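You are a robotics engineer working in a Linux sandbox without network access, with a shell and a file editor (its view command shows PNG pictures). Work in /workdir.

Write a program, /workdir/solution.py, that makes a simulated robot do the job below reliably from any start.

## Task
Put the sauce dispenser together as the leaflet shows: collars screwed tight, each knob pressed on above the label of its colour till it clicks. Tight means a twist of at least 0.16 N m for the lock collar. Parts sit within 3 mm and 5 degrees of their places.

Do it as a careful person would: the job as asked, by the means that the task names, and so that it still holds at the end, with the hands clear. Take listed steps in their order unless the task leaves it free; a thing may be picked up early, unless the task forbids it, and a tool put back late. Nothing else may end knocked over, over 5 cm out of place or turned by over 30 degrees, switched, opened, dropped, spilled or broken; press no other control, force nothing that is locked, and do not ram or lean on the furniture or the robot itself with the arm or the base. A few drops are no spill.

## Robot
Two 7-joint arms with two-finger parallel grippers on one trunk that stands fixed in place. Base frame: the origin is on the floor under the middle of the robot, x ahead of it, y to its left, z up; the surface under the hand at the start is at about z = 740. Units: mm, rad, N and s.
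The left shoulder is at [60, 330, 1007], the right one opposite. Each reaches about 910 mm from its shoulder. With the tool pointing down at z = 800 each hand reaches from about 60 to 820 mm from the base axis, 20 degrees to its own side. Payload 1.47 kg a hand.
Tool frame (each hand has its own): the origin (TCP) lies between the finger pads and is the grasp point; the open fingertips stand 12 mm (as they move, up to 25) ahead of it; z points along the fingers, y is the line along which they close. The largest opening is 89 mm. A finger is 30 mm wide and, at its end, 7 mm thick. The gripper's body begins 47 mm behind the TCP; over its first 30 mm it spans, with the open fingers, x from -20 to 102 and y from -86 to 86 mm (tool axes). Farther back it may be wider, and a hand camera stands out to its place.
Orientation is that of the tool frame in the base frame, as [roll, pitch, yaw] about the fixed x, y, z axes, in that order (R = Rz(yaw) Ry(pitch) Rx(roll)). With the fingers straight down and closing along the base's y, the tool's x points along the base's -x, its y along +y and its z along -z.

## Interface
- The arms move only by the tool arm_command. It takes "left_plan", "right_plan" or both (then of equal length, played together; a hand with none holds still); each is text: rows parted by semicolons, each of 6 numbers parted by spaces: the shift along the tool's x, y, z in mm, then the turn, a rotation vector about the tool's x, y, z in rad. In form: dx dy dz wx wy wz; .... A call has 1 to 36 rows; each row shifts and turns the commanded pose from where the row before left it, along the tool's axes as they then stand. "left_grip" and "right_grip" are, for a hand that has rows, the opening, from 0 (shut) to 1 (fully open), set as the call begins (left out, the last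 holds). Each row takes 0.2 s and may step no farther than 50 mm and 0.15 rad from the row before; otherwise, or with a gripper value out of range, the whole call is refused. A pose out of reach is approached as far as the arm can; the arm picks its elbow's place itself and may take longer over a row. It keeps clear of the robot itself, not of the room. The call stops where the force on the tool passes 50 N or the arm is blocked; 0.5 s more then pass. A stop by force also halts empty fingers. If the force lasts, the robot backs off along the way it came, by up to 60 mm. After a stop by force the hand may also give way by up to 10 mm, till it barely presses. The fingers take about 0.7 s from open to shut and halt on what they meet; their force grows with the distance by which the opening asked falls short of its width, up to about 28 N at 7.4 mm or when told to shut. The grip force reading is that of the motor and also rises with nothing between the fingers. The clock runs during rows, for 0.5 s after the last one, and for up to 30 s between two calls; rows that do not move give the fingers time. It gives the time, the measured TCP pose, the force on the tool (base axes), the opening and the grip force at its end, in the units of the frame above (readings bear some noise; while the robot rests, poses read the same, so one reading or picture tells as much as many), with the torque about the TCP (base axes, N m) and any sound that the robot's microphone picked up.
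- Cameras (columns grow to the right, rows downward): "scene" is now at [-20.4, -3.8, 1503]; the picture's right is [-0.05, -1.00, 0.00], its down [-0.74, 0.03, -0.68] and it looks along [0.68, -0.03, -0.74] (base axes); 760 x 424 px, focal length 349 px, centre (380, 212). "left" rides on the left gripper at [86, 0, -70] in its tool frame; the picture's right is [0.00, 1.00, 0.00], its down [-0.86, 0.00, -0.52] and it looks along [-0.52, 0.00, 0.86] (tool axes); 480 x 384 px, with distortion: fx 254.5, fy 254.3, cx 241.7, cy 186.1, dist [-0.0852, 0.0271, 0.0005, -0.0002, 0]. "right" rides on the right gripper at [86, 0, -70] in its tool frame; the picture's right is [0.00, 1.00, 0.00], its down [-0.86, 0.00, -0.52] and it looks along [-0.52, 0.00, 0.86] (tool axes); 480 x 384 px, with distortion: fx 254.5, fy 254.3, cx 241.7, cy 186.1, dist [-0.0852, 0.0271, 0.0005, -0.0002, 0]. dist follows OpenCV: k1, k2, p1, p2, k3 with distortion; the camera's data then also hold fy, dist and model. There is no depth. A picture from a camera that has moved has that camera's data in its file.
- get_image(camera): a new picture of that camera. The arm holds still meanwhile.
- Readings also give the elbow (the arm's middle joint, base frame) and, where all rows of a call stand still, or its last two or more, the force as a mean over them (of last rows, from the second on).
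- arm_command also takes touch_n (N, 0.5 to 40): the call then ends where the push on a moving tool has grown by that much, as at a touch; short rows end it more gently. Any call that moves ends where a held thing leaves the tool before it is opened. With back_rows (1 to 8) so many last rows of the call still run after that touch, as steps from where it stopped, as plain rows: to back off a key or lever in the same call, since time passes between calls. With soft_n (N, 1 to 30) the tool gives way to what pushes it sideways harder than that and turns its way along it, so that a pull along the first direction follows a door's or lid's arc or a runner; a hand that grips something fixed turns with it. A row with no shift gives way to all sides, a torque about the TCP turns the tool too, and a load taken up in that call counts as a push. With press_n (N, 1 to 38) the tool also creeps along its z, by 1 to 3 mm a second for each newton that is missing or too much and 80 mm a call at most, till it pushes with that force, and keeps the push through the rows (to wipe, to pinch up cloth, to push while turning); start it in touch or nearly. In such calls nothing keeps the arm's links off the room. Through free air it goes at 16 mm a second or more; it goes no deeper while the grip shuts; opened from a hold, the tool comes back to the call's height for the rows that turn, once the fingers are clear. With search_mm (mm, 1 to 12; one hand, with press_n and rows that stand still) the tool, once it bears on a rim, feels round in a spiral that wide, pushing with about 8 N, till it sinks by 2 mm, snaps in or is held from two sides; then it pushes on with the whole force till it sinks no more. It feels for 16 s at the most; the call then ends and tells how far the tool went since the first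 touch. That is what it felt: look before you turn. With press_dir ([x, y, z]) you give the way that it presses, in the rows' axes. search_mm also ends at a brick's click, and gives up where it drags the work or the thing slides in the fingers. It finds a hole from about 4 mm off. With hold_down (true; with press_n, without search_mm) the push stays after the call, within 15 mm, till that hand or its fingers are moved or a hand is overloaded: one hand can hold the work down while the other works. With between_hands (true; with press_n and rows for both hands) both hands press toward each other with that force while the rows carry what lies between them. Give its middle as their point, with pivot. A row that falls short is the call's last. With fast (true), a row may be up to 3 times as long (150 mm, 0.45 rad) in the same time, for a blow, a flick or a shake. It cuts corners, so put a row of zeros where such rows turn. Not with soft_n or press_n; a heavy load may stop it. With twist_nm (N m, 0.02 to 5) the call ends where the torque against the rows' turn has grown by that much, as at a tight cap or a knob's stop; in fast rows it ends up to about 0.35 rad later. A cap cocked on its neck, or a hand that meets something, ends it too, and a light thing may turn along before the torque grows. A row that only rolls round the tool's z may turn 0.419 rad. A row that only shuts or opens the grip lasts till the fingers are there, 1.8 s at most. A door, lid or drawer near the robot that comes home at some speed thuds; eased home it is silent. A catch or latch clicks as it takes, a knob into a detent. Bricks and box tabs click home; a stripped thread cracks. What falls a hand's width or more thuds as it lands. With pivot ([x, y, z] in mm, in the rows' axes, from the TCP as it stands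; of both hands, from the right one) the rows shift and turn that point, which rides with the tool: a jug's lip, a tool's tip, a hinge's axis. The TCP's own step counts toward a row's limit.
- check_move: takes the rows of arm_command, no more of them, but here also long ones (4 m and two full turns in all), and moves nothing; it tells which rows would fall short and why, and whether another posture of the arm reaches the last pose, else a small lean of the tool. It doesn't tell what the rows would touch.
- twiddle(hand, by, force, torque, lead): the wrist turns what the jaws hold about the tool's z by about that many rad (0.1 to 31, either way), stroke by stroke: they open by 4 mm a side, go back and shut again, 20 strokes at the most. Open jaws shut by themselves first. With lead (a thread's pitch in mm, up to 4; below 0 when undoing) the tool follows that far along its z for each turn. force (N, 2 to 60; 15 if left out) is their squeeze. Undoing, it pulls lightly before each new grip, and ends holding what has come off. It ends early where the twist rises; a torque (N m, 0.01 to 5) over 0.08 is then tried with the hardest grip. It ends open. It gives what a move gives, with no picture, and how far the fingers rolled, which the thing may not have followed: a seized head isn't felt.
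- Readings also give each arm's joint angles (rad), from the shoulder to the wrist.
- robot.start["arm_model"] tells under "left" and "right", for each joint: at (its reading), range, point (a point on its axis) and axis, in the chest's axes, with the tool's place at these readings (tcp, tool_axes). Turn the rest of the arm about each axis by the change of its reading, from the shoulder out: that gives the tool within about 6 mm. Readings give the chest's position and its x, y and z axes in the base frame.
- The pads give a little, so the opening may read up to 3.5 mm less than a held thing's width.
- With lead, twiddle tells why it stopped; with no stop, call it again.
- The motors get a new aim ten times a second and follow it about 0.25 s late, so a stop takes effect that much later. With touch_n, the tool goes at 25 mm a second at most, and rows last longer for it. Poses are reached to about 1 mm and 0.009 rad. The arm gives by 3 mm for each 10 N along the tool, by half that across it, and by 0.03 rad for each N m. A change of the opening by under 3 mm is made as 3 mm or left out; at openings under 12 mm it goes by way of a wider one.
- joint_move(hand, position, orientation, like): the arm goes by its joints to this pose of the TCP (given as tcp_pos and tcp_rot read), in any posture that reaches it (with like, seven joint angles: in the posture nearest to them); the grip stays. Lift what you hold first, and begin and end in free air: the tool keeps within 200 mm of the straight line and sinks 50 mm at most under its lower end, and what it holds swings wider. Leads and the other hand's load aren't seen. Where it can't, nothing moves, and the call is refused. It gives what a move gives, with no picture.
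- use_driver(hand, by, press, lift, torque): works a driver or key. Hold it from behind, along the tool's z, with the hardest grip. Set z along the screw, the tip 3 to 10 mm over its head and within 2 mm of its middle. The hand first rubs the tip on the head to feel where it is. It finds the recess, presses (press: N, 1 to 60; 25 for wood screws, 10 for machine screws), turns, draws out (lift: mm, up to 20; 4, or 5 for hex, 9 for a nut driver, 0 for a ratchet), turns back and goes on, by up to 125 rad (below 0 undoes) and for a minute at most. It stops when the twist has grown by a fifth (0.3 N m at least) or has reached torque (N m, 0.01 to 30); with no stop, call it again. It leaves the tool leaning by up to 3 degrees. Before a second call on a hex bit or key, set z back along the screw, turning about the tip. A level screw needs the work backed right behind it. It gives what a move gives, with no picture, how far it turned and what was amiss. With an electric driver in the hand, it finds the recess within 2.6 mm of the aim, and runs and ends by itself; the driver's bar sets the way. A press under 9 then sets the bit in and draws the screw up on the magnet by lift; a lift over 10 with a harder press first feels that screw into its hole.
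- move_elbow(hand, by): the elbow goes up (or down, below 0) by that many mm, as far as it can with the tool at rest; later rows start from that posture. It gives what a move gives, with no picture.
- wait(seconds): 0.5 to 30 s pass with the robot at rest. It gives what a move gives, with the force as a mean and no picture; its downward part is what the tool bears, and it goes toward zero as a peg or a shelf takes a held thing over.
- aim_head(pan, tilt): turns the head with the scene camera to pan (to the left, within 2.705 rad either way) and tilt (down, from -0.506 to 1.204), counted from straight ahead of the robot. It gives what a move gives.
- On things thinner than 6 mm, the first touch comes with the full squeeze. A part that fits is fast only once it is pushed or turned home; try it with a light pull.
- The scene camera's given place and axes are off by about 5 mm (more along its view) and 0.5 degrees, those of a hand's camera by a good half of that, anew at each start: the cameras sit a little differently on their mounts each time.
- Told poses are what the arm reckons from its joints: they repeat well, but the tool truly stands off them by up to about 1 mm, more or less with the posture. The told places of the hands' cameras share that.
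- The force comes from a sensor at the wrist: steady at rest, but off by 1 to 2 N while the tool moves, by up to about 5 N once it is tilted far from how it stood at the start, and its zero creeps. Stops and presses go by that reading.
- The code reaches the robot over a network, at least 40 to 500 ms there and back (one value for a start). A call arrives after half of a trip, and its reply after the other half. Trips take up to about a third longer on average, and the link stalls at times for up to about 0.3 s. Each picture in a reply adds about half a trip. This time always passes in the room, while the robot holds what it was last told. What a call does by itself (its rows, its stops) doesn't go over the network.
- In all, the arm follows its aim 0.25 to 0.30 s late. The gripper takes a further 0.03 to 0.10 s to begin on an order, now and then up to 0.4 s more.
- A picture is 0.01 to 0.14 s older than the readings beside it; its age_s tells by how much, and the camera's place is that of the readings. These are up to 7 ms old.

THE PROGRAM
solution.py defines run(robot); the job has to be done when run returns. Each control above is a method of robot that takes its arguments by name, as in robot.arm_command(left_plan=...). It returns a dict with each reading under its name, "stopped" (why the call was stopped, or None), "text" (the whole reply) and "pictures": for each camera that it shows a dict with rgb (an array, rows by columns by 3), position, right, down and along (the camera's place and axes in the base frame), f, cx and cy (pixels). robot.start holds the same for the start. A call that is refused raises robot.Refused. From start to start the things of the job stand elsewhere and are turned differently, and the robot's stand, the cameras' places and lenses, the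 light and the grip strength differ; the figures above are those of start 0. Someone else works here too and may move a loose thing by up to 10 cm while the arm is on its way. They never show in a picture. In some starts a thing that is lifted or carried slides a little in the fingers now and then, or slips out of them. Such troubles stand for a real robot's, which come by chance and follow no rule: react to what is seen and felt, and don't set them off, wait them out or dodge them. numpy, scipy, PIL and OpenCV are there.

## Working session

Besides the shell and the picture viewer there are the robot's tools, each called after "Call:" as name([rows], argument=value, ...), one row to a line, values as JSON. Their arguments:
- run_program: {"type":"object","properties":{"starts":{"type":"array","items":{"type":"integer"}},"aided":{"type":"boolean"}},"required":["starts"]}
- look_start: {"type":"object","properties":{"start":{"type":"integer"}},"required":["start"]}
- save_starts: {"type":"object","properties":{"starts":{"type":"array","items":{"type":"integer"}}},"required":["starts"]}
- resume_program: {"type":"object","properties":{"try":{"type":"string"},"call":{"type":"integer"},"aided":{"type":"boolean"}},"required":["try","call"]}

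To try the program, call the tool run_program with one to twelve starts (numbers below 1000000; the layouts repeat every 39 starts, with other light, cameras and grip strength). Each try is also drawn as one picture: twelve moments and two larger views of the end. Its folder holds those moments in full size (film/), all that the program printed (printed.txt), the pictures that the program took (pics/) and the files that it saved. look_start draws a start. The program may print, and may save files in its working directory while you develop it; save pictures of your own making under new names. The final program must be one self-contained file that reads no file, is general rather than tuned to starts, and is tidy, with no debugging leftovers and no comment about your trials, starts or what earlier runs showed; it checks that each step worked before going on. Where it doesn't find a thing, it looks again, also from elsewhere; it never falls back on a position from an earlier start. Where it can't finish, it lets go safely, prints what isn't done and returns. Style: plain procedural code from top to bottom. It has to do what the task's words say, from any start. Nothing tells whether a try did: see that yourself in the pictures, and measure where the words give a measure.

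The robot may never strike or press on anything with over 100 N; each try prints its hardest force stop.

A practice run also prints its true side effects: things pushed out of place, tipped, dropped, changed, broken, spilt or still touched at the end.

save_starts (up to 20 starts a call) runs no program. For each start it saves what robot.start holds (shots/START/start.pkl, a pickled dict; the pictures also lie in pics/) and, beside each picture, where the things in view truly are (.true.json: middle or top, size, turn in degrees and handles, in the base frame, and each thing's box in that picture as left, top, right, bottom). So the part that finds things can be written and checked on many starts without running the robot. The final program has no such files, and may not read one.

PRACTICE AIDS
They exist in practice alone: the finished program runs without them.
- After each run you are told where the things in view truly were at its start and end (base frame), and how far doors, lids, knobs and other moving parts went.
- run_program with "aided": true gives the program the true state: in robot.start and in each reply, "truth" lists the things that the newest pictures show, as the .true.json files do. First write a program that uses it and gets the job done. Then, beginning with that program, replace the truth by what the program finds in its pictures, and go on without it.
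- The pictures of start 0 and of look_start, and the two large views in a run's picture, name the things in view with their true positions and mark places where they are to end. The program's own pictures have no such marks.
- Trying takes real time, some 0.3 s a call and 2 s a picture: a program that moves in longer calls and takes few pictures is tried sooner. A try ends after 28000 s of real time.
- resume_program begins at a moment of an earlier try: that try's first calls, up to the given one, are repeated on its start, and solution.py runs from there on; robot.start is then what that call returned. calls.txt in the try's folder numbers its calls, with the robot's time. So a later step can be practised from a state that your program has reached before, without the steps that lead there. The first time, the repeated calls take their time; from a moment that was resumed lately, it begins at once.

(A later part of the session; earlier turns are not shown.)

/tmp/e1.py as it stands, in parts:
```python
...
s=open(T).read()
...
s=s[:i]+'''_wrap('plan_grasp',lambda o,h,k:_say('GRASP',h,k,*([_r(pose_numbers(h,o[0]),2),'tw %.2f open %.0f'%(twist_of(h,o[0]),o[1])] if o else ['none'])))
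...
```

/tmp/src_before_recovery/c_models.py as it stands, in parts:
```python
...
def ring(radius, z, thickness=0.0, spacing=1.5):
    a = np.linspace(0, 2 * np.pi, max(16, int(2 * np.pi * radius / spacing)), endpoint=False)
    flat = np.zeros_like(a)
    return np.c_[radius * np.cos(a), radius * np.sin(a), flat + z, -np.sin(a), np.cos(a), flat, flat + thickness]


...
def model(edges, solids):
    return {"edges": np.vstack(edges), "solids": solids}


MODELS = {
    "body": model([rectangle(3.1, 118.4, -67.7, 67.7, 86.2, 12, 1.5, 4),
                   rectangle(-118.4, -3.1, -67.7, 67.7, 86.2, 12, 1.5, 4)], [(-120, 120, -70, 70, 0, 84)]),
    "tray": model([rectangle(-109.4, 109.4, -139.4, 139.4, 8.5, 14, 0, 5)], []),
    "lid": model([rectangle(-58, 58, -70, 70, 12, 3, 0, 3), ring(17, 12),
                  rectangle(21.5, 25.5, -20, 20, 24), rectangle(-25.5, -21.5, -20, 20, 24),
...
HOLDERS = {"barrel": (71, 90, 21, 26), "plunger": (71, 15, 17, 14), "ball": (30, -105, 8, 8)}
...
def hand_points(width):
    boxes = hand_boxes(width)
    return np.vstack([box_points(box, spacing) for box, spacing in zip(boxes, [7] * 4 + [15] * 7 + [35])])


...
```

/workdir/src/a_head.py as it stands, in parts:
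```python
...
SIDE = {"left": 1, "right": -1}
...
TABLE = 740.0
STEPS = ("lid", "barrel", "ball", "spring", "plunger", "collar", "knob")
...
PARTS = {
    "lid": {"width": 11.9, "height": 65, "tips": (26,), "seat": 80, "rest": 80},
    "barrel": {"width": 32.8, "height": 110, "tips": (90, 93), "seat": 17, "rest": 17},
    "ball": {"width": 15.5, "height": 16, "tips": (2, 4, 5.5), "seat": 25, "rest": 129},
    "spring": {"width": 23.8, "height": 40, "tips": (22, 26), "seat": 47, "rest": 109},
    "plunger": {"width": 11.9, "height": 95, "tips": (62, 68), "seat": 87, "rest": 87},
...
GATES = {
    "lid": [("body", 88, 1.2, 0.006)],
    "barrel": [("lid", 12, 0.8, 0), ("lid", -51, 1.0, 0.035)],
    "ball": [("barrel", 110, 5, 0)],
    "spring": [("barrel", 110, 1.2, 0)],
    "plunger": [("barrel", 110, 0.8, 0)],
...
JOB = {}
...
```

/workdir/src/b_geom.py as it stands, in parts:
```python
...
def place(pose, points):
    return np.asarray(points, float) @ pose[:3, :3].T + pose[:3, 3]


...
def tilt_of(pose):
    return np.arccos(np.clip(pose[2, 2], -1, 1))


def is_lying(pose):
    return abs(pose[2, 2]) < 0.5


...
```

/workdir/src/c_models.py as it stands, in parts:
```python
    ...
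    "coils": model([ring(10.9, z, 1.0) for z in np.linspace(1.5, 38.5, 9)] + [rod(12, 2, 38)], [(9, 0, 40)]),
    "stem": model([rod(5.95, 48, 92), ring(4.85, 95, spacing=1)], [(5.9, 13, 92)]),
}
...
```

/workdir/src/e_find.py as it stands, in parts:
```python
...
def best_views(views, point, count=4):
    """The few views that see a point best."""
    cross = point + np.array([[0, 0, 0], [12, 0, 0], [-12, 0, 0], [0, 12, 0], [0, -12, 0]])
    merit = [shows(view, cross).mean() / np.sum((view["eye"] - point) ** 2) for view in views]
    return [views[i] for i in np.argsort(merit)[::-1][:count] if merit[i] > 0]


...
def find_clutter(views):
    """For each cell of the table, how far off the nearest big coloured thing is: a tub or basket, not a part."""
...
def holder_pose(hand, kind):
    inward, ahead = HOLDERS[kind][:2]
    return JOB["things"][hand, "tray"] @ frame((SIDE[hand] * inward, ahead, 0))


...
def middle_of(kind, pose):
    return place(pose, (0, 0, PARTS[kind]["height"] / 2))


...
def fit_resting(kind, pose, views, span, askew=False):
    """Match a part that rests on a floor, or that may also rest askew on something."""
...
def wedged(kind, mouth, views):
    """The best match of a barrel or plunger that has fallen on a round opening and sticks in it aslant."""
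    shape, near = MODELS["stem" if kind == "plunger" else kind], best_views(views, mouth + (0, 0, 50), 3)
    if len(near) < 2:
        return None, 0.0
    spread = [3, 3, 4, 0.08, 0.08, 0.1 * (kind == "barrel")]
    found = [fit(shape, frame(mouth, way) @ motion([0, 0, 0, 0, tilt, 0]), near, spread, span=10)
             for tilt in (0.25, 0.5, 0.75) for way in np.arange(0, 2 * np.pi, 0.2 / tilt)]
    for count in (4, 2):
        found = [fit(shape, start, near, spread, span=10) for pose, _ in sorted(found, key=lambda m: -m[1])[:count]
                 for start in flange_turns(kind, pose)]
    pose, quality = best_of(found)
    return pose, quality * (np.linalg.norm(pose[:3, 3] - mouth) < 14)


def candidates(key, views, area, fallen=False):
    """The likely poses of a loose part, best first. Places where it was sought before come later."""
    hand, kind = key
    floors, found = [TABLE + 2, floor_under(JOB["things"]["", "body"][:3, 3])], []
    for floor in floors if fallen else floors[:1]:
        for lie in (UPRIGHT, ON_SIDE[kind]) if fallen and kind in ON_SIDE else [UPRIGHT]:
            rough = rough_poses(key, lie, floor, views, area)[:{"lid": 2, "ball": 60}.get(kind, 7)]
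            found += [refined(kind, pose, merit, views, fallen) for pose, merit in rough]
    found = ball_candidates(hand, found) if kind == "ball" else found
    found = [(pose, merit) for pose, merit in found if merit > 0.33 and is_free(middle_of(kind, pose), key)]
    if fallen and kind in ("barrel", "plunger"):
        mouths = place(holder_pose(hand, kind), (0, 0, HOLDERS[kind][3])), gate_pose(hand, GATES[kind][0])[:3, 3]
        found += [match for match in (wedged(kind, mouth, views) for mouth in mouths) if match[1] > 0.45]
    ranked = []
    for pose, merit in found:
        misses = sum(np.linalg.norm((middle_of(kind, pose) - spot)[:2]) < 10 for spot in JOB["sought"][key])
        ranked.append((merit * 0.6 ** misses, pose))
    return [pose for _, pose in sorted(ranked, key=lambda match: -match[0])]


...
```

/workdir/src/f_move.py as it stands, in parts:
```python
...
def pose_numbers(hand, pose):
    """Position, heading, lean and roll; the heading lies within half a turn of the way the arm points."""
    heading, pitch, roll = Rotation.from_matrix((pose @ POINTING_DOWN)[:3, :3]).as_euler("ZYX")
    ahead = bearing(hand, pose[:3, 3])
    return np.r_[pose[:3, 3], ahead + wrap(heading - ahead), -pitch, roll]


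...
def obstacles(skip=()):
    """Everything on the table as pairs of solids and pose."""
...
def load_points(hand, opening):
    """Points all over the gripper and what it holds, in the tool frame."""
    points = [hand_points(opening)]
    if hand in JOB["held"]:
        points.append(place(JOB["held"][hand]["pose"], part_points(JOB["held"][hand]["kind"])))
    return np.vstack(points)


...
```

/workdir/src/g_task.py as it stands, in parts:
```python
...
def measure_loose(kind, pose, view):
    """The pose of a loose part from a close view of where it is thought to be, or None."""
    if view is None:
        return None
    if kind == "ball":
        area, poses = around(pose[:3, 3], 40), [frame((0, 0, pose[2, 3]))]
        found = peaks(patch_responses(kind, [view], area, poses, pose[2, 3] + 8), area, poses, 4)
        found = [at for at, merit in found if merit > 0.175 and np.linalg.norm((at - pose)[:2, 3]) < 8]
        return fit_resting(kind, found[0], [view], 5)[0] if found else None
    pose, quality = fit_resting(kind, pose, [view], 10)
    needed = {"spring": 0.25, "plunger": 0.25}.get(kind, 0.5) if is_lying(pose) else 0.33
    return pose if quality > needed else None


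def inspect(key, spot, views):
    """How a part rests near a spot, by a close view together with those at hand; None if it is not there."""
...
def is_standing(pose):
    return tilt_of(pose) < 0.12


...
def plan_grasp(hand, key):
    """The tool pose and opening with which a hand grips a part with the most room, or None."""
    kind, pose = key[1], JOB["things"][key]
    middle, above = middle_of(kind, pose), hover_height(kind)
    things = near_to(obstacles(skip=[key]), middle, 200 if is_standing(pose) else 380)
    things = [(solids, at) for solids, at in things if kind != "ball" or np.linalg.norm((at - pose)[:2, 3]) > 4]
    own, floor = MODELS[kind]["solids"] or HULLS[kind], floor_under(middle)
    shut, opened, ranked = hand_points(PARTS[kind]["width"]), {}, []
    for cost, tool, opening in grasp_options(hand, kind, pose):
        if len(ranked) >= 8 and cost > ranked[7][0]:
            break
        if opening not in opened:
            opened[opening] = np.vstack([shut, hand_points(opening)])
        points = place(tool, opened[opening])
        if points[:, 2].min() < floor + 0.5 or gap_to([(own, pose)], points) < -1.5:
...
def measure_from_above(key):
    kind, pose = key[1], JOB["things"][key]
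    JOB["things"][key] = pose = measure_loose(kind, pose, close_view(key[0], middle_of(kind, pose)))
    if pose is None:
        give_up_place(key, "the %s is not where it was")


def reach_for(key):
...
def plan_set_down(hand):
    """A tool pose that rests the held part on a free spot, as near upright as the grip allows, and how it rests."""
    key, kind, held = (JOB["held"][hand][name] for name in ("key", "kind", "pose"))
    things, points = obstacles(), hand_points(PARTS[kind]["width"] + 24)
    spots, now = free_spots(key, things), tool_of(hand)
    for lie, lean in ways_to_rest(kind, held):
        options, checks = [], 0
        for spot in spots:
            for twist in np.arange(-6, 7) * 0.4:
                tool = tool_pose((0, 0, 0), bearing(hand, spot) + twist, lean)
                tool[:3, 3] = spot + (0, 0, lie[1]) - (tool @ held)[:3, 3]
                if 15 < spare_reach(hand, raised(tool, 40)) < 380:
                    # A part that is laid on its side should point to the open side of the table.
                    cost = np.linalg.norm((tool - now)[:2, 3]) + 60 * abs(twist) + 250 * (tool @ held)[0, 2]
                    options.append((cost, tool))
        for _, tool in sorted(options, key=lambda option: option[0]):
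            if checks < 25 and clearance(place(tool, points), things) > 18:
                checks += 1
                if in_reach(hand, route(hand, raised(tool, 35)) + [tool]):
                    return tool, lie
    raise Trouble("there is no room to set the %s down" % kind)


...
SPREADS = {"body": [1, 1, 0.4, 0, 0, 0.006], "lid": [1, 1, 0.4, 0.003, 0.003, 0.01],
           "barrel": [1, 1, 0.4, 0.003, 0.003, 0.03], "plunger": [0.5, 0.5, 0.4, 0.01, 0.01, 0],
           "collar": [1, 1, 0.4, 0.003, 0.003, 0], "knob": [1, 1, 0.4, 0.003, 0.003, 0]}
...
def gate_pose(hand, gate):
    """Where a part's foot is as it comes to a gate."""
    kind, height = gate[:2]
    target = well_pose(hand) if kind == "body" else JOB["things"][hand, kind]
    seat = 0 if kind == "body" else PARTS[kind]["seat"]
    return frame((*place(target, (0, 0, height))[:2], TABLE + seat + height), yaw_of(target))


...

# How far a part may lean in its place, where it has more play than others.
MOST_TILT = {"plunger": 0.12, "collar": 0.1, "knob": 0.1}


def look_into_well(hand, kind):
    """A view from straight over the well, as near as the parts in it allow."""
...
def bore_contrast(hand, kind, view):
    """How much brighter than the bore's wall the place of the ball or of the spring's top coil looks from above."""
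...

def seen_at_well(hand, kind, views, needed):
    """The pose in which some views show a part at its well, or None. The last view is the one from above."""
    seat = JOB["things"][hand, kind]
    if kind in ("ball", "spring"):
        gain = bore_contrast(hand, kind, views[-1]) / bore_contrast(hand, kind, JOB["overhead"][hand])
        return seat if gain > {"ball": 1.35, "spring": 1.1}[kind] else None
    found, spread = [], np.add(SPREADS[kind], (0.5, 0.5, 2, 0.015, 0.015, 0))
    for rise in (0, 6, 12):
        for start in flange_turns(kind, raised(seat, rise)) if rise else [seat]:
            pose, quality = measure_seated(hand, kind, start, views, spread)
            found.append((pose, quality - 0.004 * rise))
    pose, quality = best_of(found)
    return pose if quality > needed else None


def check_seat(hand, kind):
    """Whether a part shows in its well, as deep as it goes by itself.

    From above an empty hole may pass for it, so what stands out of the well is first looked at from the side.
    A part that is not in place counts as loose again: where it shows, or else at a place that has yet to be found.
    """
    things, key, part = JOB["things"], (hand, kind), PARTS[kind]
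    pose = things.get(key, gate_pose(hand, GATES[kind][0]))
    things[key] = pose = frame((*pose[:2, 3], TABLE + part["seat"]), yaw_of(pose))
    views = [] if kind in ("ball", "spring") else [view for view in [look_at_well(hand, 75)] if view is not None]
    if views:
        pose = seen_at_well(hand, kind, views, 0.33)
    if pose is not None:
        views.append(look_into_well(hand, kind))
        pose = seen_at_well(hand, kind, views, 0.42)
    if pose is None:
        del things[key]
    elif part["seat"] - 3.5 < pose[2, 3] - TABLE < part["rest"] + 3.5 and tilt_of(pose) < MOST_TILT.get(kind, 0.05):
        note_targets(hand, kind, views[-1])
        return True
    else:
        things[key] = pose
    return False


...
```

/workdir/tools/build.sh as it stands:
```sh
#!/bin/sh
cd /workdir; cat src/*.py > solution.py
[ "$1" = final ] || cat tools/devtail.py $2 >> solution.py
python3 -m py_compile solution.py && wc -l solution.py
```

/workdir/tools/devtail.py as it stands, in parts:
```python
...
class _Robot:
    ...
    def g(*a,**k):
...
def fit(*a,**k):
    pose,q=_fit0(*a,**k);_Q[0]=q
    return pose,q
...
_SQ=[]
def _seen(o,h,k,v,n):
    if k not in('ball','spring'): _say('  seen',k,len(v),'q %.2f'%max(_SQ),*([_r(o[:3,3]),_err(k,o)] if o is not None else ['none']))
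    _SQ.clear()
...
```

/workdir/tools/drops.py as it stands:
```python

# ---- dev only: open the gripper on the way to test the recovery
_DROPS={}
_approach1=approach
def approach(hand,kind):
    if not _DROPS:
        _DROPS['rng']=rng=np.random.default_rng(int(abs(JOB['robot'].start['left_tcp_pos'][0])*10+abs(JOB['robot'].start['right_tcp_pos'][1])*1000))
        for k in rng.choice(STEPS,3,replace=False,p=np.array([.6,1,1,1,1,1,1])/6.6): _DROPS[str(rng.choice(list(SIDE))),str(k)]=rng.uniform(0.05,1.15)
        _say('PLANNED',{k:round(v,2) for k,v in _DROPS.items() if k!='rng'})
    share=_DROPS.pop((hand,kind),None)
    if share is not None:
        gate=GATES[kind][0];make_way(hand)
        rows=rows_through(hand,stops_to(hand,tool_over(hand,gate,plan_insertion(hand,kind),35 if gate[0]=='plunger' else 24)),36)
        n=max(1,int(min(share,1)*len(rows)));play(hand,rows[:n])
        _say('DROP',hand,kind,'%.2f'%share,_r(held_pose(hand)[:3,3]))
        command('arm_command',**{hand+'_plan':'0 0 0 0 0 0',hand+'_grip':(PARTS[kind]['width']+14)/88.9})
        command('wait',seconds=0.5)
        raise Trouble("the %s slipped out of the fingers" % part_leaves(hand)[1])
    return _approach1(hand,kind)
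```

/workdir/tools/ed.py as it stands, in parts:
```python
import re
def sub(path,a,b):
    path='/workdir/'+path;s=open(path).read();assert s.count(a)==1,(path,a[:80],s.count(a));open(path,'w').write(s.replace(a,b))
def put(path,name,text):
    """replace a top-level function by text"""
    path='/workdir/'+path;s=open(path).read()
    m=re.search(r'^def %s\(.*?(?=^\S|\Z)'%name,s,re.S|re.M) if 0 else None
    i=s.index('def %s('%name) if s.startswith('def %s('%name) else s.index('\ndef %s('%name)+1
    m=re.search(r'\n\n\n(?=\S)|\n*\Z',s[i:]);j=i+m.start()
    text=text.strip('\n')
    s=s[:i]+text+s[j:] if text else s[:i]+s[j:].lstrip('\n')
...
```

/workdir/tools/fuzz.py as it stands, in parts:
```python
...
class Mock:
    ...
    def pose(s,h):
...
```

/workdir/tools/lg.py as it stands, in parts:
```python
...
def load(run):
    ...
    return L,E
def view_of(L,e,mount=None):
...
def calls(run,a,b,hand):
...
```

View /tmp/m.png

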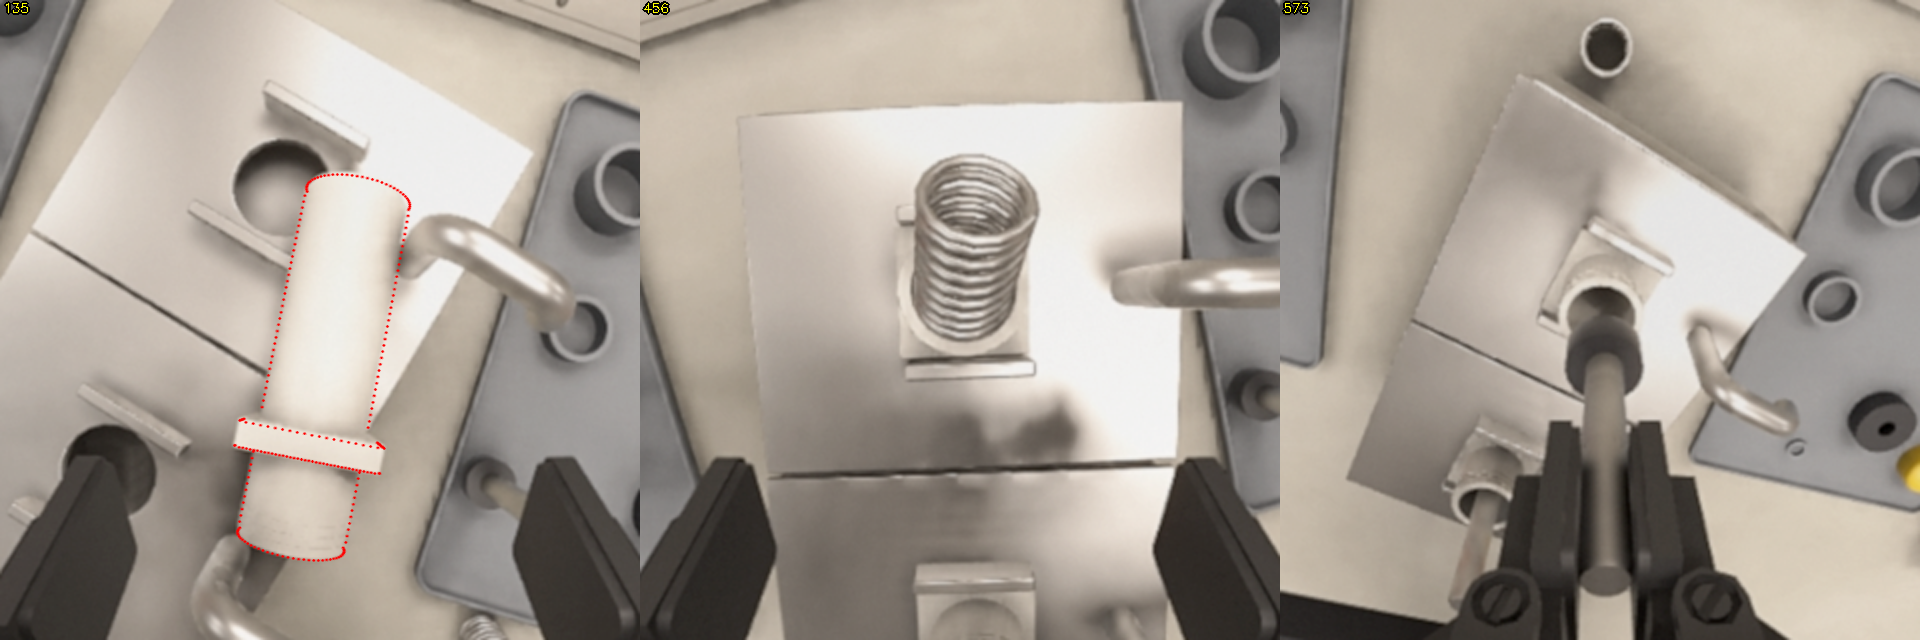

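```bash
cd /workdir; grep -B5 -A3 "out of reach" runs/025_start1/log.txt runs/025_start18/log.txt | cut -d/ -f3 | cut -c1-170; for r in runs/025_*; do echo "$r: $(grep -c . $r/log.txt)"; grep -E "TROUBLE|check_seat .* False|inspect .* False|CHECK|POSTURE .* False" $r/log.txt | grep -v "slipped\|025_start5" | cut -c1-150 | head -12; done | grep -v "^runs/025_start5" | head -70
```

```text
log.txt-1252.2 #793   feel touched foot [419.4, -269.8, 757.6] F [0.1, 0.1, 0.5] T [0.01, -0.02, 0.02] w 35.2
log.txt-1265.2 #800   loose knob q 0.64 [409.6, -263.6, 756.2] err [-0.4, -0.6, -0.8] yaw 0.0 tilt 97.4
log.txt-1265.2 #801 GRASP right ('right', 'knob') [399.89, -257.21, 771.0, 2.56, -0.5, -0.0] tw 2.35 open 53
log.txt-1276.4 #805   feel free z 770.5 F [-0.5, 0.4, 0.6] T [0.01, -0.02, 0.03] w 52.8
log.txt-1279.4 #808 SETDOWN right [391.9, -256.65, 760.88, -1.03, 1.2, 0.0] (0.0, 0.0)
log.txt:1290.3 #811 TROUBLE in ('set_down', 'right') the arm did not get where it was sent: out of reach
log.txt-1290.3 #812 CHECK right hand would fall short: row 3, 4, 5, 6, 7, 8, 11, 12 (row 3: joint 1, 6 at its end (1 is at the shoulder); short by 2.0 mm and 0.07 rad; an
log.txt-1290.3 #813 CHECK right hand would fall short: row 3, 4, 5, 6, 7, 8, 11, 12 (row 3: joint 1, 6 at its end (1 is at the shoulder); short by 3.0 mm and 0.087 rad; a
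log.txt-1290.3 #814 CHECK right hand would fall short: row 3, 4, 5, 6, 7, 8, 9, 12, 13 (row 3: joint 1, 6 at its end (1 is at the shoulder); short by 2.0 mm and 0.087 rad
--
log.txt-left_mean force: [-2.64, -2.21, 7.59]
log.txt-left_torque: [0.08, -0.23, -0.06]
log.txt-left_width: 44.0
log.txt-left_grasp_force: 28.1
log.txt-left_joint angles: [0.906, 0.742, -0.211, 1.25, -0.257, 1.175, -1.515]
log.txt: 769.9 #528 TROUBLE in ('screw_collar', 'left') the arm did not get where it was sent: out of reach
log.txt- 778.3 #533   seen collar 1 q 0.57 [586.6, -65.4, 859.6] err [0.5, -0.5, -1.9] yaw 0.0 tilt 0.6
log.txt- 781.1 #536   seen collar 2 q 0.60 [586.2, -65.0, 860.9] err [0.2, -0.1, -0.6] yaw 0.0 tilt 0.7
log.txt- 781.1 #536   seated plunger q 0.24 [583.4, -66.5, 827.0] err [-0.9, -1.4, 0.5] yaw 0.0 tilt 0.8
runs/025_start1: 311
 580.7 #390   inspect ('left', 'plunger') [644.5, -252.9, 753.7] False
1097.8 #700 TROUBLE in ('measure_from_above',) the knob is not where it was
1290.3 #811 TROUBLE in ('set_down', 'right') the arm did not get where it was sent: out of reach
1290.3 #812 CHECK right hand would fall short: row 3, 4, 5, 6, 7, 8, 11, 12 (row 3: joint 1, 6 at its end (1 is at the shoulder); short by 2.0 mm and 
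1290.3 #813 CHECK right hand would fall short: row 3, 4, 5, 6, 7, 8, 11, 12 (row 3: joint 1, 6 at its end (1 is at the shoulder); short by 3.0 mm and 
1290.3 #814 CHECK right hand would fall short: row 3, 4, 5, 6, 7, 8, 9, 12, 13 (row 3: joint 1, 6 at its end (1 is at the shoulder); short by 2.0 mm a
1290.3 #815 CHECK right hand would fall short: row 3, 4, 5, 6, 7, 10, 11 (row 3: joint 1, 6 at its end (1 is at the shoulder); short by 4.0 mm and 0.0
1290.3 #816 CHECK right hand would fall short: row 3, 4, 5, 6, 7, 8, 9, 12, 13 (row 3: joint 1, 6 at its end (1 is at the shoulder); short by 2.0 mm a
1290.3 #817 CHECK right hand would fall short: row 3, 4, 5, 6, 7, 8, 11, 12 (row 3: joint 1, 6 at its end (1 is at the shoulder); short by 4.0 mm and 
1290.3 #818 CHECK right hand would fall short: row 3, 4, 5, 6, 7, 8, 12, 13 (row 3: joint 1, 6 at its end (1 is at the shoulder); short by 4.0 mm and 
1290.3 #819 CHECK right hand would fall short: row 2, 3, 4, 5, 6, 7, 8, 10, 11 (row 2: joint 1, 6 at its end (1 is at the shoulder); short by 3.0 mm a
1290.3 #820 CHECK right hand would fall short: row 3, 4, 5, 6, 7, 8, 12, 13 (row 3: joint 1, 6 at its end (1 is at the shoulder); short by 4.0 mm and 
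runs/025_start11: 246
runs/025_start15: 217
runs/025_start18: 240
 660.7 #473 TROUBLE in ('measure_from_above',) the collar is not where it was
 717.9 #509 CHECK left hand would fall short: row 11, 12 (row 11: the arm is stretched; short by 52.0 mm and 0.628 rad; another posture of the arm rea
 769.9 #528 TROUBLE in ('screw_collar', 'left') the arm did not get where it was sent: out of reach
runs/025_start2: 215
 150.9 #108   check_seat right barrel False
runs/025_start24: 234
 183.3 #139   check_seat left barrel False
runs/025_start3: 242
 134.9 #72   check_seat left lid False
 249.5 #152   check_seat right barrel False
runs/025_start4: 220
 249.6 #143 TROUBLE in ('pick_up',) the jaws did not close on the barrel
 320.6 #179 TROUBLE in ('pick_up',) the jaws did not close on the barrel
 403.9 #220 TROUBLE in ('pick_up',) the jaws did not close on the barrel
 495.9 #266 TROUBLE in ('measure_from_above',) the barrel is not where it was
 555.0 #296   inspect ('right', 'barrel') [664.1, -348.3, 771.4] False
 919.1 #521 TROUBLE in ('approach', 'right', 'plunger') the arm did not get where it was sent: it bears on something
 943.8 #537 TROUBLE in ('measure_from_above',) the plunger is not where it was
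1018.7 #579 TROUBLE in ('insert', 'right', 'plunger') the plunger finds nothing to rest on
1061.1 #604 TROUBLE in ('insert', 'right', 'plunger') the plunger finds nothing to rest on
1103.5 #628 TROUBLE in ('insert', 'right', 'plunger') the plunger finds nothing to rest on
1145.2 #651 TROUBLE in ('insert', 'right', 'plunger') the plunger finds nothing to rest on
1187.5 #673 TROUBLE in ('insert', 'right', 'plunger') the plunger finds nothing to rest on
runs/025_start7: 230
 278.9 #161   check_seat left barrel False
```

```bash
cd /workdir; for k in lid barrel plunger collar knob; do for n in 1 2; do echo -n "$k $n: "; cat runs/025_*/log.txt | awk -v k=$k -v n=$n '$3=="seen" && $4==k && $5==n {printf "%s%s ", $7, ($8=="none"?"x":"")}' | tr ' ' '\n' | sort | tr '\n' ' '; echo; done; done; cat runs/025_*/log.txt | awk '$3=="seen" && $5==2' | grep -o "^.*seen [a-z]*\|err.*" | paste - - | awk '{print $4, $8}' | sort | awk '{a[$1]=a[$1]" "$2} END {for(k in a) print k, a[k]}' | tr -d ']'
```

```text
lid 1: 0.62 0.69 0.72 0.72 0.73 0.73 0.74 0.75 0.76 0.77 0.78 0.79 0.80 0.80 0.81 0.82 0.84 0.86 0.86 0.86 0.88 
lid 2: 0.70 0.71 0.72 0.72 0.73 0.73 0.74 0.74 0.74 0.74 0.75 0.75 0.76 0.76 0.77 0.78 0.79 0.80 0.81 0.81 0.83 
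barrel 1: 0.33x 0.33x 0.60 0.64 0.66 0.66 0.68 0.68 0.71 0.71 0.71 0.72 0.73 0.73 0.74 0.75 0.76 0.77 0.78 0.80 0.82 0.83 0.83 0.86 
barrel 2: 0.52 0.52 0.63 0.63 0.64 0.65 0.65 0.66 0.66 0.66 0.68 0.69 0.69 0.70 0.71 0.71 0.71 0.72 0.72 0.73 0.74 0.76 
plunger 1: 0.71 0.72 0.73 0.74 0.74 0.75 0.76 0.76 0.77 0.78 0.78 0.79 0.79 0.79 0.79 0.79 0.80 0.82 0.83 
plunger 2: 0.70 0.73 0.76 0.76 0.77 0.77 0.77 0.78 0.78 0.78 0.79 0.79 0.81 0.81 0.81 0.81 0.82 0.82 0.84 
collar 1: 0.57 
collar 2: 0.60 
knob 1: 
knob 2: 
barrel  -0.0 -0.2 -0.2 -0.4 -0.5 -0.5 -0.6 -0.7 -0.8 -1.0 0.0 0.1 0.1 0.1 0.2 0.2 0.2 0.6 0.7 1.0 1.1 1.2
lid  -0.3 -0.3 -0.7 -0.7 -0.8 -0.8 -0.8 -0.9 -0.9 -0.9 -1.0 -1.1 -1.1 -1.2 -1.2 -1.2 -1.3 -2.1 0.3 0.4 0.6
plunger  0.5 0.8 1.0 1.0 1.0 1.1 1.1 1.3 1.4 1.4 1.5 1.6 1.6 1.8 1.8 2.4 2.4 2.8 3.5
collar  -0.6
```

```bash
cd /workdir; sed -n '/#509 CHECK/,/DONE left collar/p' runs/025_start18/log.txt | grep -v "^left_\|^right_\|^t:" | cut -c1-230; cat > /tmp/t.py <<'E'
exec(open('/workdir/tools/lg.py').read())
calls('025_start18',520,529,'left')
E
python3 /tmp/t.py; grep -h -c SPIRAL runs/0{17,18,22,24,25}_*/log.txt | tr '\n' ' '
```

```text
 717.9 #509 CHECK left hand would fall short: row 11, 12 (row 11: the arm is stretched; short by 52.0 mm and 0.628 rad; another posture of the arm reaches the last pose)
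 732.4 #514   held collar q 0.10 err [-0.1, 0.1, 0.0] yaw 0.0 tilt 0.2/0
 732.4 #514   seated plunger q 0.70 [583.2, -66.8, 827.0] err [-0.6, -0.2, 0.5] yaw 0.0 tilt 0.6/0
 738.9 #519   feel free foot [584.5, -67.3, 915.4] F [-1.0, -0.9, 0.4] T [0.11, -0.11, 0.0] w 44.0
 741.3 #520   feel free foot [584.4, -67.6, 876.6] F [-1.1, -1.1, 0.3] T [0.14, -0.14, 0.02] w 44.0
 741.3 #521   held collar q 0.48 err [0.3, -0.7, 0.1] yaw 0.0 tilt 0.2/0
 741.3 #521   seated barrel q 0.69 [583.8, -67.6, 756.9] err [0.6, -0.4, -0.1] yaw -0.2 tilt 0.2/0
 744.5 #523   feel touched foot [583.4, -66.8, 867.0] F [-0.9, -0.9, 0.9] T [0.11, -0.13, -0.02] w 44.0
 744.5 #524 SPIRAL t: 761.8
 769.9 #528 TROUBLE in ('screw_collar', 'left') the arm did not get where it was sent: out of reach
 778.3 #533   seen collar 1 q 0.57 [586.6, -65.4, 859.6] err [0.5, -0.5, -1.9] yaw 0.0 tilt 0.6/0
 781.1 #536   seen collar 2 q 0.60 [586.2, -65.0, 860.9] err [0.2, -0.1, -0.6] yaw 0.0 tilt 0.7/0
 781.1 #536   seated plunger q 0.24 [583.4, -66.5, 827.0] err [-0.9, -1.4, 0.5] yaw 0.0 tilt 0.8/0
 781.1 #536   check_seat left collar True
 816.1 #554 STOP stopped in row 21 (left hand): the torque grew by the amount asked; the commanded pose is now the measured one
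 827.8 #560   tighten True F [-1.3, -1.2, 0.1] T [0.17, -0.19, 0.24] w 42.0
 833.5 #564   screwed 12.58
 840.7 #568   seated plunger q 0.92 [583.0, -66.7, 827.2] err [-0.0, 0.1, 0.7] yaw 0.0 tilt 0.3/0
 840.7 #568 DONE left collar
520 741.3 9 [14.75 -0.06 36.5   0.    0.    0.  ] {'touch_n': 6} [579.9 -70.7 906.2] -2.551 F [-1.1 -1.1  0.3] T0.02 w 44.0  
522 742.8 3 [ 1.94 -0.55  4.17 -0.1   0.   -0.24] {} [580.  -71.1 900.7] -2.304 F [-1.2 -0.8 -0.2] T-0.02 w 44.0  
523 744.5 9 [ 3.91 -0.06  9.83  0.    0.    0.  ] {'touch_n': 4} [580.1 -70.8 896.6] -2.304 F [-0.9 -0.9  0.9] T-0.02 w 44.0 stopped in row 6 (left hand):  
524 761.8 2 [0. 0. 0. 0. 0. 0.] {'press_n': 8, 'search_mm': 3} [585. -67. 891.] -2.369 F [-2.5 -5.2  6.8] T-0.06 w 44.0  
525 763.6 2 [0. 0. 0. 0. 0. 0.] {'left_grip': 0.6} [584.9 -67.2 891.1] -2.370 F [-1.1 -1.   0.4] T-0.02 w 53.2  
526 764.6 2 [0. 0. 0. 0. 0. 0.] {'left_grip': 0.59} [584.9 -67.1 891.1] -2.370 F [-1.2 -1.   0.4] T-0.03 w 53.2  
527 767.9 36 [ 0.03 -0.09  3.86 -0.73  0.38 -3.58] {} [584.6 -59.8 884. ] -1.460 F [-1.1 -1.   0.3] T-0.06 w 53.2  
528 769.9 7 [ 0.08 -0.12  0.35 -0.    0.03 -0.34] {} [584.1 -60.  883.7] -1.107 F [-1.1 -1.2  0.5] T-0.06 w 53.2  
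0 0 0 0 0 0 0 0 0 0 0 0 0 0 0 0 0 0 0 0 0 0 0 0 0 0 0 0 0 0 0 0 0 1 0 0 0 0 0 1 
```

```bash
cd /workdir; cat > /tmp/t.py <<'E'
exec(open('/workdir/tools/lg.py').read())
M=model([ring(16.8,110),ring(13.5,110)],[]);M['solids']=[]
out=[]
for d in sorted(glob.glob('/workdir/runs/02[245]_start*'))+sorted(glob.glob('/workdir/runs/018_start*')):
    if not os.path.exists(d+'/log.pkl'): continue
    L,E=load(os.path.basename(d))
    for e in E:
        st=[s for s in e['stage'] if s[0]=='look_into_well']
        if st and st[0][2] in('spring','ball') and (st[0][1],'barrel') in e['things']:
            v=view_of(L,e);p,q=fit(M,e['things'][st[0][1],'barrel'],[v],[1,1,.4,.003,.003,0],span=8)
            out.append((round(q,2),os.path.basename(d),e['n'],st[0][2]))
print(len(out));print(sorted(out)[:22]);print(np.percentile([o[0] for o in out],[25,50,75]))
E
python3 /tmp/t.py
```

```text
125
[(0.43, '024_start1', 180, 'ball'), (0.43, '024_start1', 250, 'ball'), (0.43, '024_start1', 279, 'ball'), (0.44, '024_start1', 317, 'ball'), (0.44, '024_start11', 304, 'ball'), (0.45, '024_start1', 175, 'ball'), (0.45, '024_start15', 314, 'ball'), (0.46, '024_start1', 211, 'ball'), (0.46, '024_start15', 319, 'ball'), (0.48, '024_start11', 260, 'ball'), (0.51, '024_start11', 341, 'ball'), (0.52, '024_start11', 183, 'ball'), (0.52, '024_start11', 188, 'ball'), (0.52, '024_start11', 223, 'ball'), (0.55, '025_start5', 456, 'spring'), (0.71, '022_start17', 176, 'ball'), (0.83, '018_start8', 189, 'ball'), (0.85, '018_start17', 163, 'ball'), (0.85, '018_start8', 214, 'spring'), (0.85, '022_start17', 243, 'spring'), (0.86, '018_start19', 167, 'ball'), (0.86, '018_start19', 208, 'spring')]
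[0.87 0.9  0.91]
```

```bash
cd /workdir; cat > /tmp/e.py <<'E'
exec(open('/workdir/tools/ed.py').read())
sub(C,'''    "stem": model(''','''    "mouth": model([ring(16.8, 110), ring(13.5, 110)], []),
    "stem": model(''')
sub(E,'''    """The best match of a barrel or plunger that has fallen on a round opening and sticks in it aslant."""
    shape, near = MODELS["stem" if kind == "plunger" else kind], best_views(views, mouth + (0, 0, 50), 3)
''','''    """The best match of a long part that has fallen on a round opening and sticks in it aslant."""
    shape = MODELS[{"plunger": "stem", "spring": "coils"}.get(kind, kind)]
    near = best_views(views, mouth + (0, 0, PARTS[kind]["height"] / 2), 3)
''')
sub(E,'''    if fallen and kind in ("barrel", "plunger"):
        mouths = place(holder_pose(hand, kind), (0, 0, HOLDERS[kind][3])), gate_pose(hand, GATES[kind][0])[:3, 3]
''','''    if fallen and kind in ("barrel", "spring", "plunger"):
        mouths = [gate_pose(hand, GATES[kind][0])[:3, 3]]
        mouths += [place(holder_pose(hand, kind), (0, 0, HOLDERS[kind][3]))] if kind in HOLDERS else []
''')
sub(G,'''    needed = {"spring": 0.25, "plunger": 0.25}.get(kind, 0.5) if is_lying(pose) else 0.33
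''','''    needed = {"spring": 0.25, "plunger": 0.25, "barrel": 0.4}.get(kind, 0.5) if is_lying(pose) else 0.33
''')
sub(G,'''    own, floor = MODELS''','''    if kind == "barrel" and not is_standing(pose):
        things.append((MODELS[kind]["solids"][1:], pose))
    own, floor = MODELS''')
sub(G,'''    things, points = obstacles(), hand_points(PARTS[kind]["width"] + 24)
''','''    things, points = obstacles(), load_points(hand, PARTS[kind]["width"] + 24)
''')
sub(G,'''def seen_at_well(hand, kind, views, needed):
    """The pose in which some views show a part at its well, or None. The last view is the one from above."""
    seat = JOB["things"][hand, kind]
    if kind in ("ball", "spring"):
        gain = bore_contrast(hand, kind, views[-1]) / bore_contrast(hand, kind, JOB["overhead"][hand])
        return seat if gain > {"ball": 1.35, "spring": 1.1}[kind] else None
''','''def seen_at_well(hand, kind, views):
    """The pose in which some views show a part at its well, or None."""
    seat = JOB["things"][hand, kind]
    if kind in ("ball", "spring"):
        uncovered = fit(MODELS["mouth"], JOB["things"][hand, "barrel"], views, SPREADS["barrel"], span=8)[1] > 0.63
        gain = bore_contrast(hand, kind, views[0]) / bore_contrast(hand, kind, JOB["overhead"][hand])
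        return seat if uncovered and gain > {"ball": 1.35, "spring": 1.1}[kind] else None
''')
sub(G,"    return pose if quality > needed else None\n\n\ndef check_seat","    return pose if quality > 0.42 else None\n\n\ndef check_seat")
sub(G,"views, 0.33)","views)");sub(G,"views, 0.42)","views)")
sub(G,'''# How far a part may lean in its place, where it has more play than others.
MOST_TILT = {"plunger": 0.12, "collar": 0.1, "knob": 0.1}


''','')
sub(G,'''    if pose is None:
        del things[key]
    elif part["seat"] - 3.5 < pose[2, 3] - TABLE < part["rest"] + 3.5 and tilt_of(pose) < MOST_TILT.get(kind, 0.05):
''','''    slack, lean = (3.5, 0.05) if kind in ("lid", "barrel") else (7, 0.12)
    if pose is None:
        del things[key]
    elif part["seat"] - slack < pose[2, 3] - TABLE < part["rest"] + slack and tilt_of(pose) < lean:
''')
sub('tools/devtail.py',"def _seen(o,h,k,v,n):","def _seen(o,h,k,v):")
E
python3 /tmp/e.py; cat > /tmp/t.py <<'E'
exec(open('/workdir/tools/lg.py').read())
class R:
    class Refused(Exception): pass
    def check_move(s,**k): return {'text':'every row is in reach'}
def make_way(h): pass
L,E=load('025_start5');e=[e for e in E if e['n']==456][0];v=view_of(L,e)
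JOB.update(things=dict(e['things']),sought={(h,k):[] for h in SIDE for k in STEPS},failed_grips={(h,k):[] for h in SIDE for k in STEPS},done=[(h,'lid') for h in SIDE],held={},mount=L['mount'],robot=R(),reading=[e for e in L['log'] if 'left_tcp_pos' in e['reply']][7]['reply'])
JOB['clutter']=find_clutter([view_of(L,e) for e in E[:12]])
p,q=wedged('spring',gate_pose('right',GATES['spring'][0])[:3,3],[v,v]);print(q,middle_of('spring',p),np.degrees(tilt_of(p)))
print('measure',fit_resting('spring',p,[v],10)[1])
JOB['things']['right','spring']=p;g=plan_grasp('right',('right','spring'));print(pose_numbers('right',g[0]),g[1])
e=[e for e in E if e['n']==135][0];JOB['things']=dict(e['things']);g=plan_grasp('right',('right','barrel'));print(pose_numbers('right',g[0]),g[1],place(np.linalg.inv(JOB['things']['right','barrel']),g[0][:3,3]))
e=[e for e in E if e['n']==320][0];JOB['things']=dict(e['things']);g=plan_grasp('right',('right','barrel'));print(pose_numbers('right',g[0]),g[1],place(np.linalg.inv(JOB['things']['right','barrel']),g[0][:3,3]))
E
python3 /tmp/t.py
```

```text
0.4577899380139685 [ 689.05 -115.92  883.84] 31.71720660645993
measure 0.5233119173909485
[ 694.18 -117.58  909.21   -0.51   -0.     -0.04] 40.8
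[ 628.62 -146.41  868.3     0.12    0.65    0.  ] 49.8 [-18.13   0.    52.65]
[ 674.53 -349.62  791.6    -0.04    0.5    -0.  ] 49.8 [-21.46   0.    48.27]
```

```bash
cd /workdir; tools/build.sh dev tools/drops.py; (timeout 200 python3 tools/fuzz.py 10 60 > /tmp/f0.txt 2>&1 &) ; timeout 200 python3 tools/fuzz.py 110 60; cat /tmp/f0.txt
```

```text
2032 solution.py
110 14 533 11 []
111 14 287 7 []
112 14 378 10 []
10 1 85 6 ['Stopped: the lid of the yellow pump could not be fitted']
11 14 466 14 []
12 14 402 7 []
```

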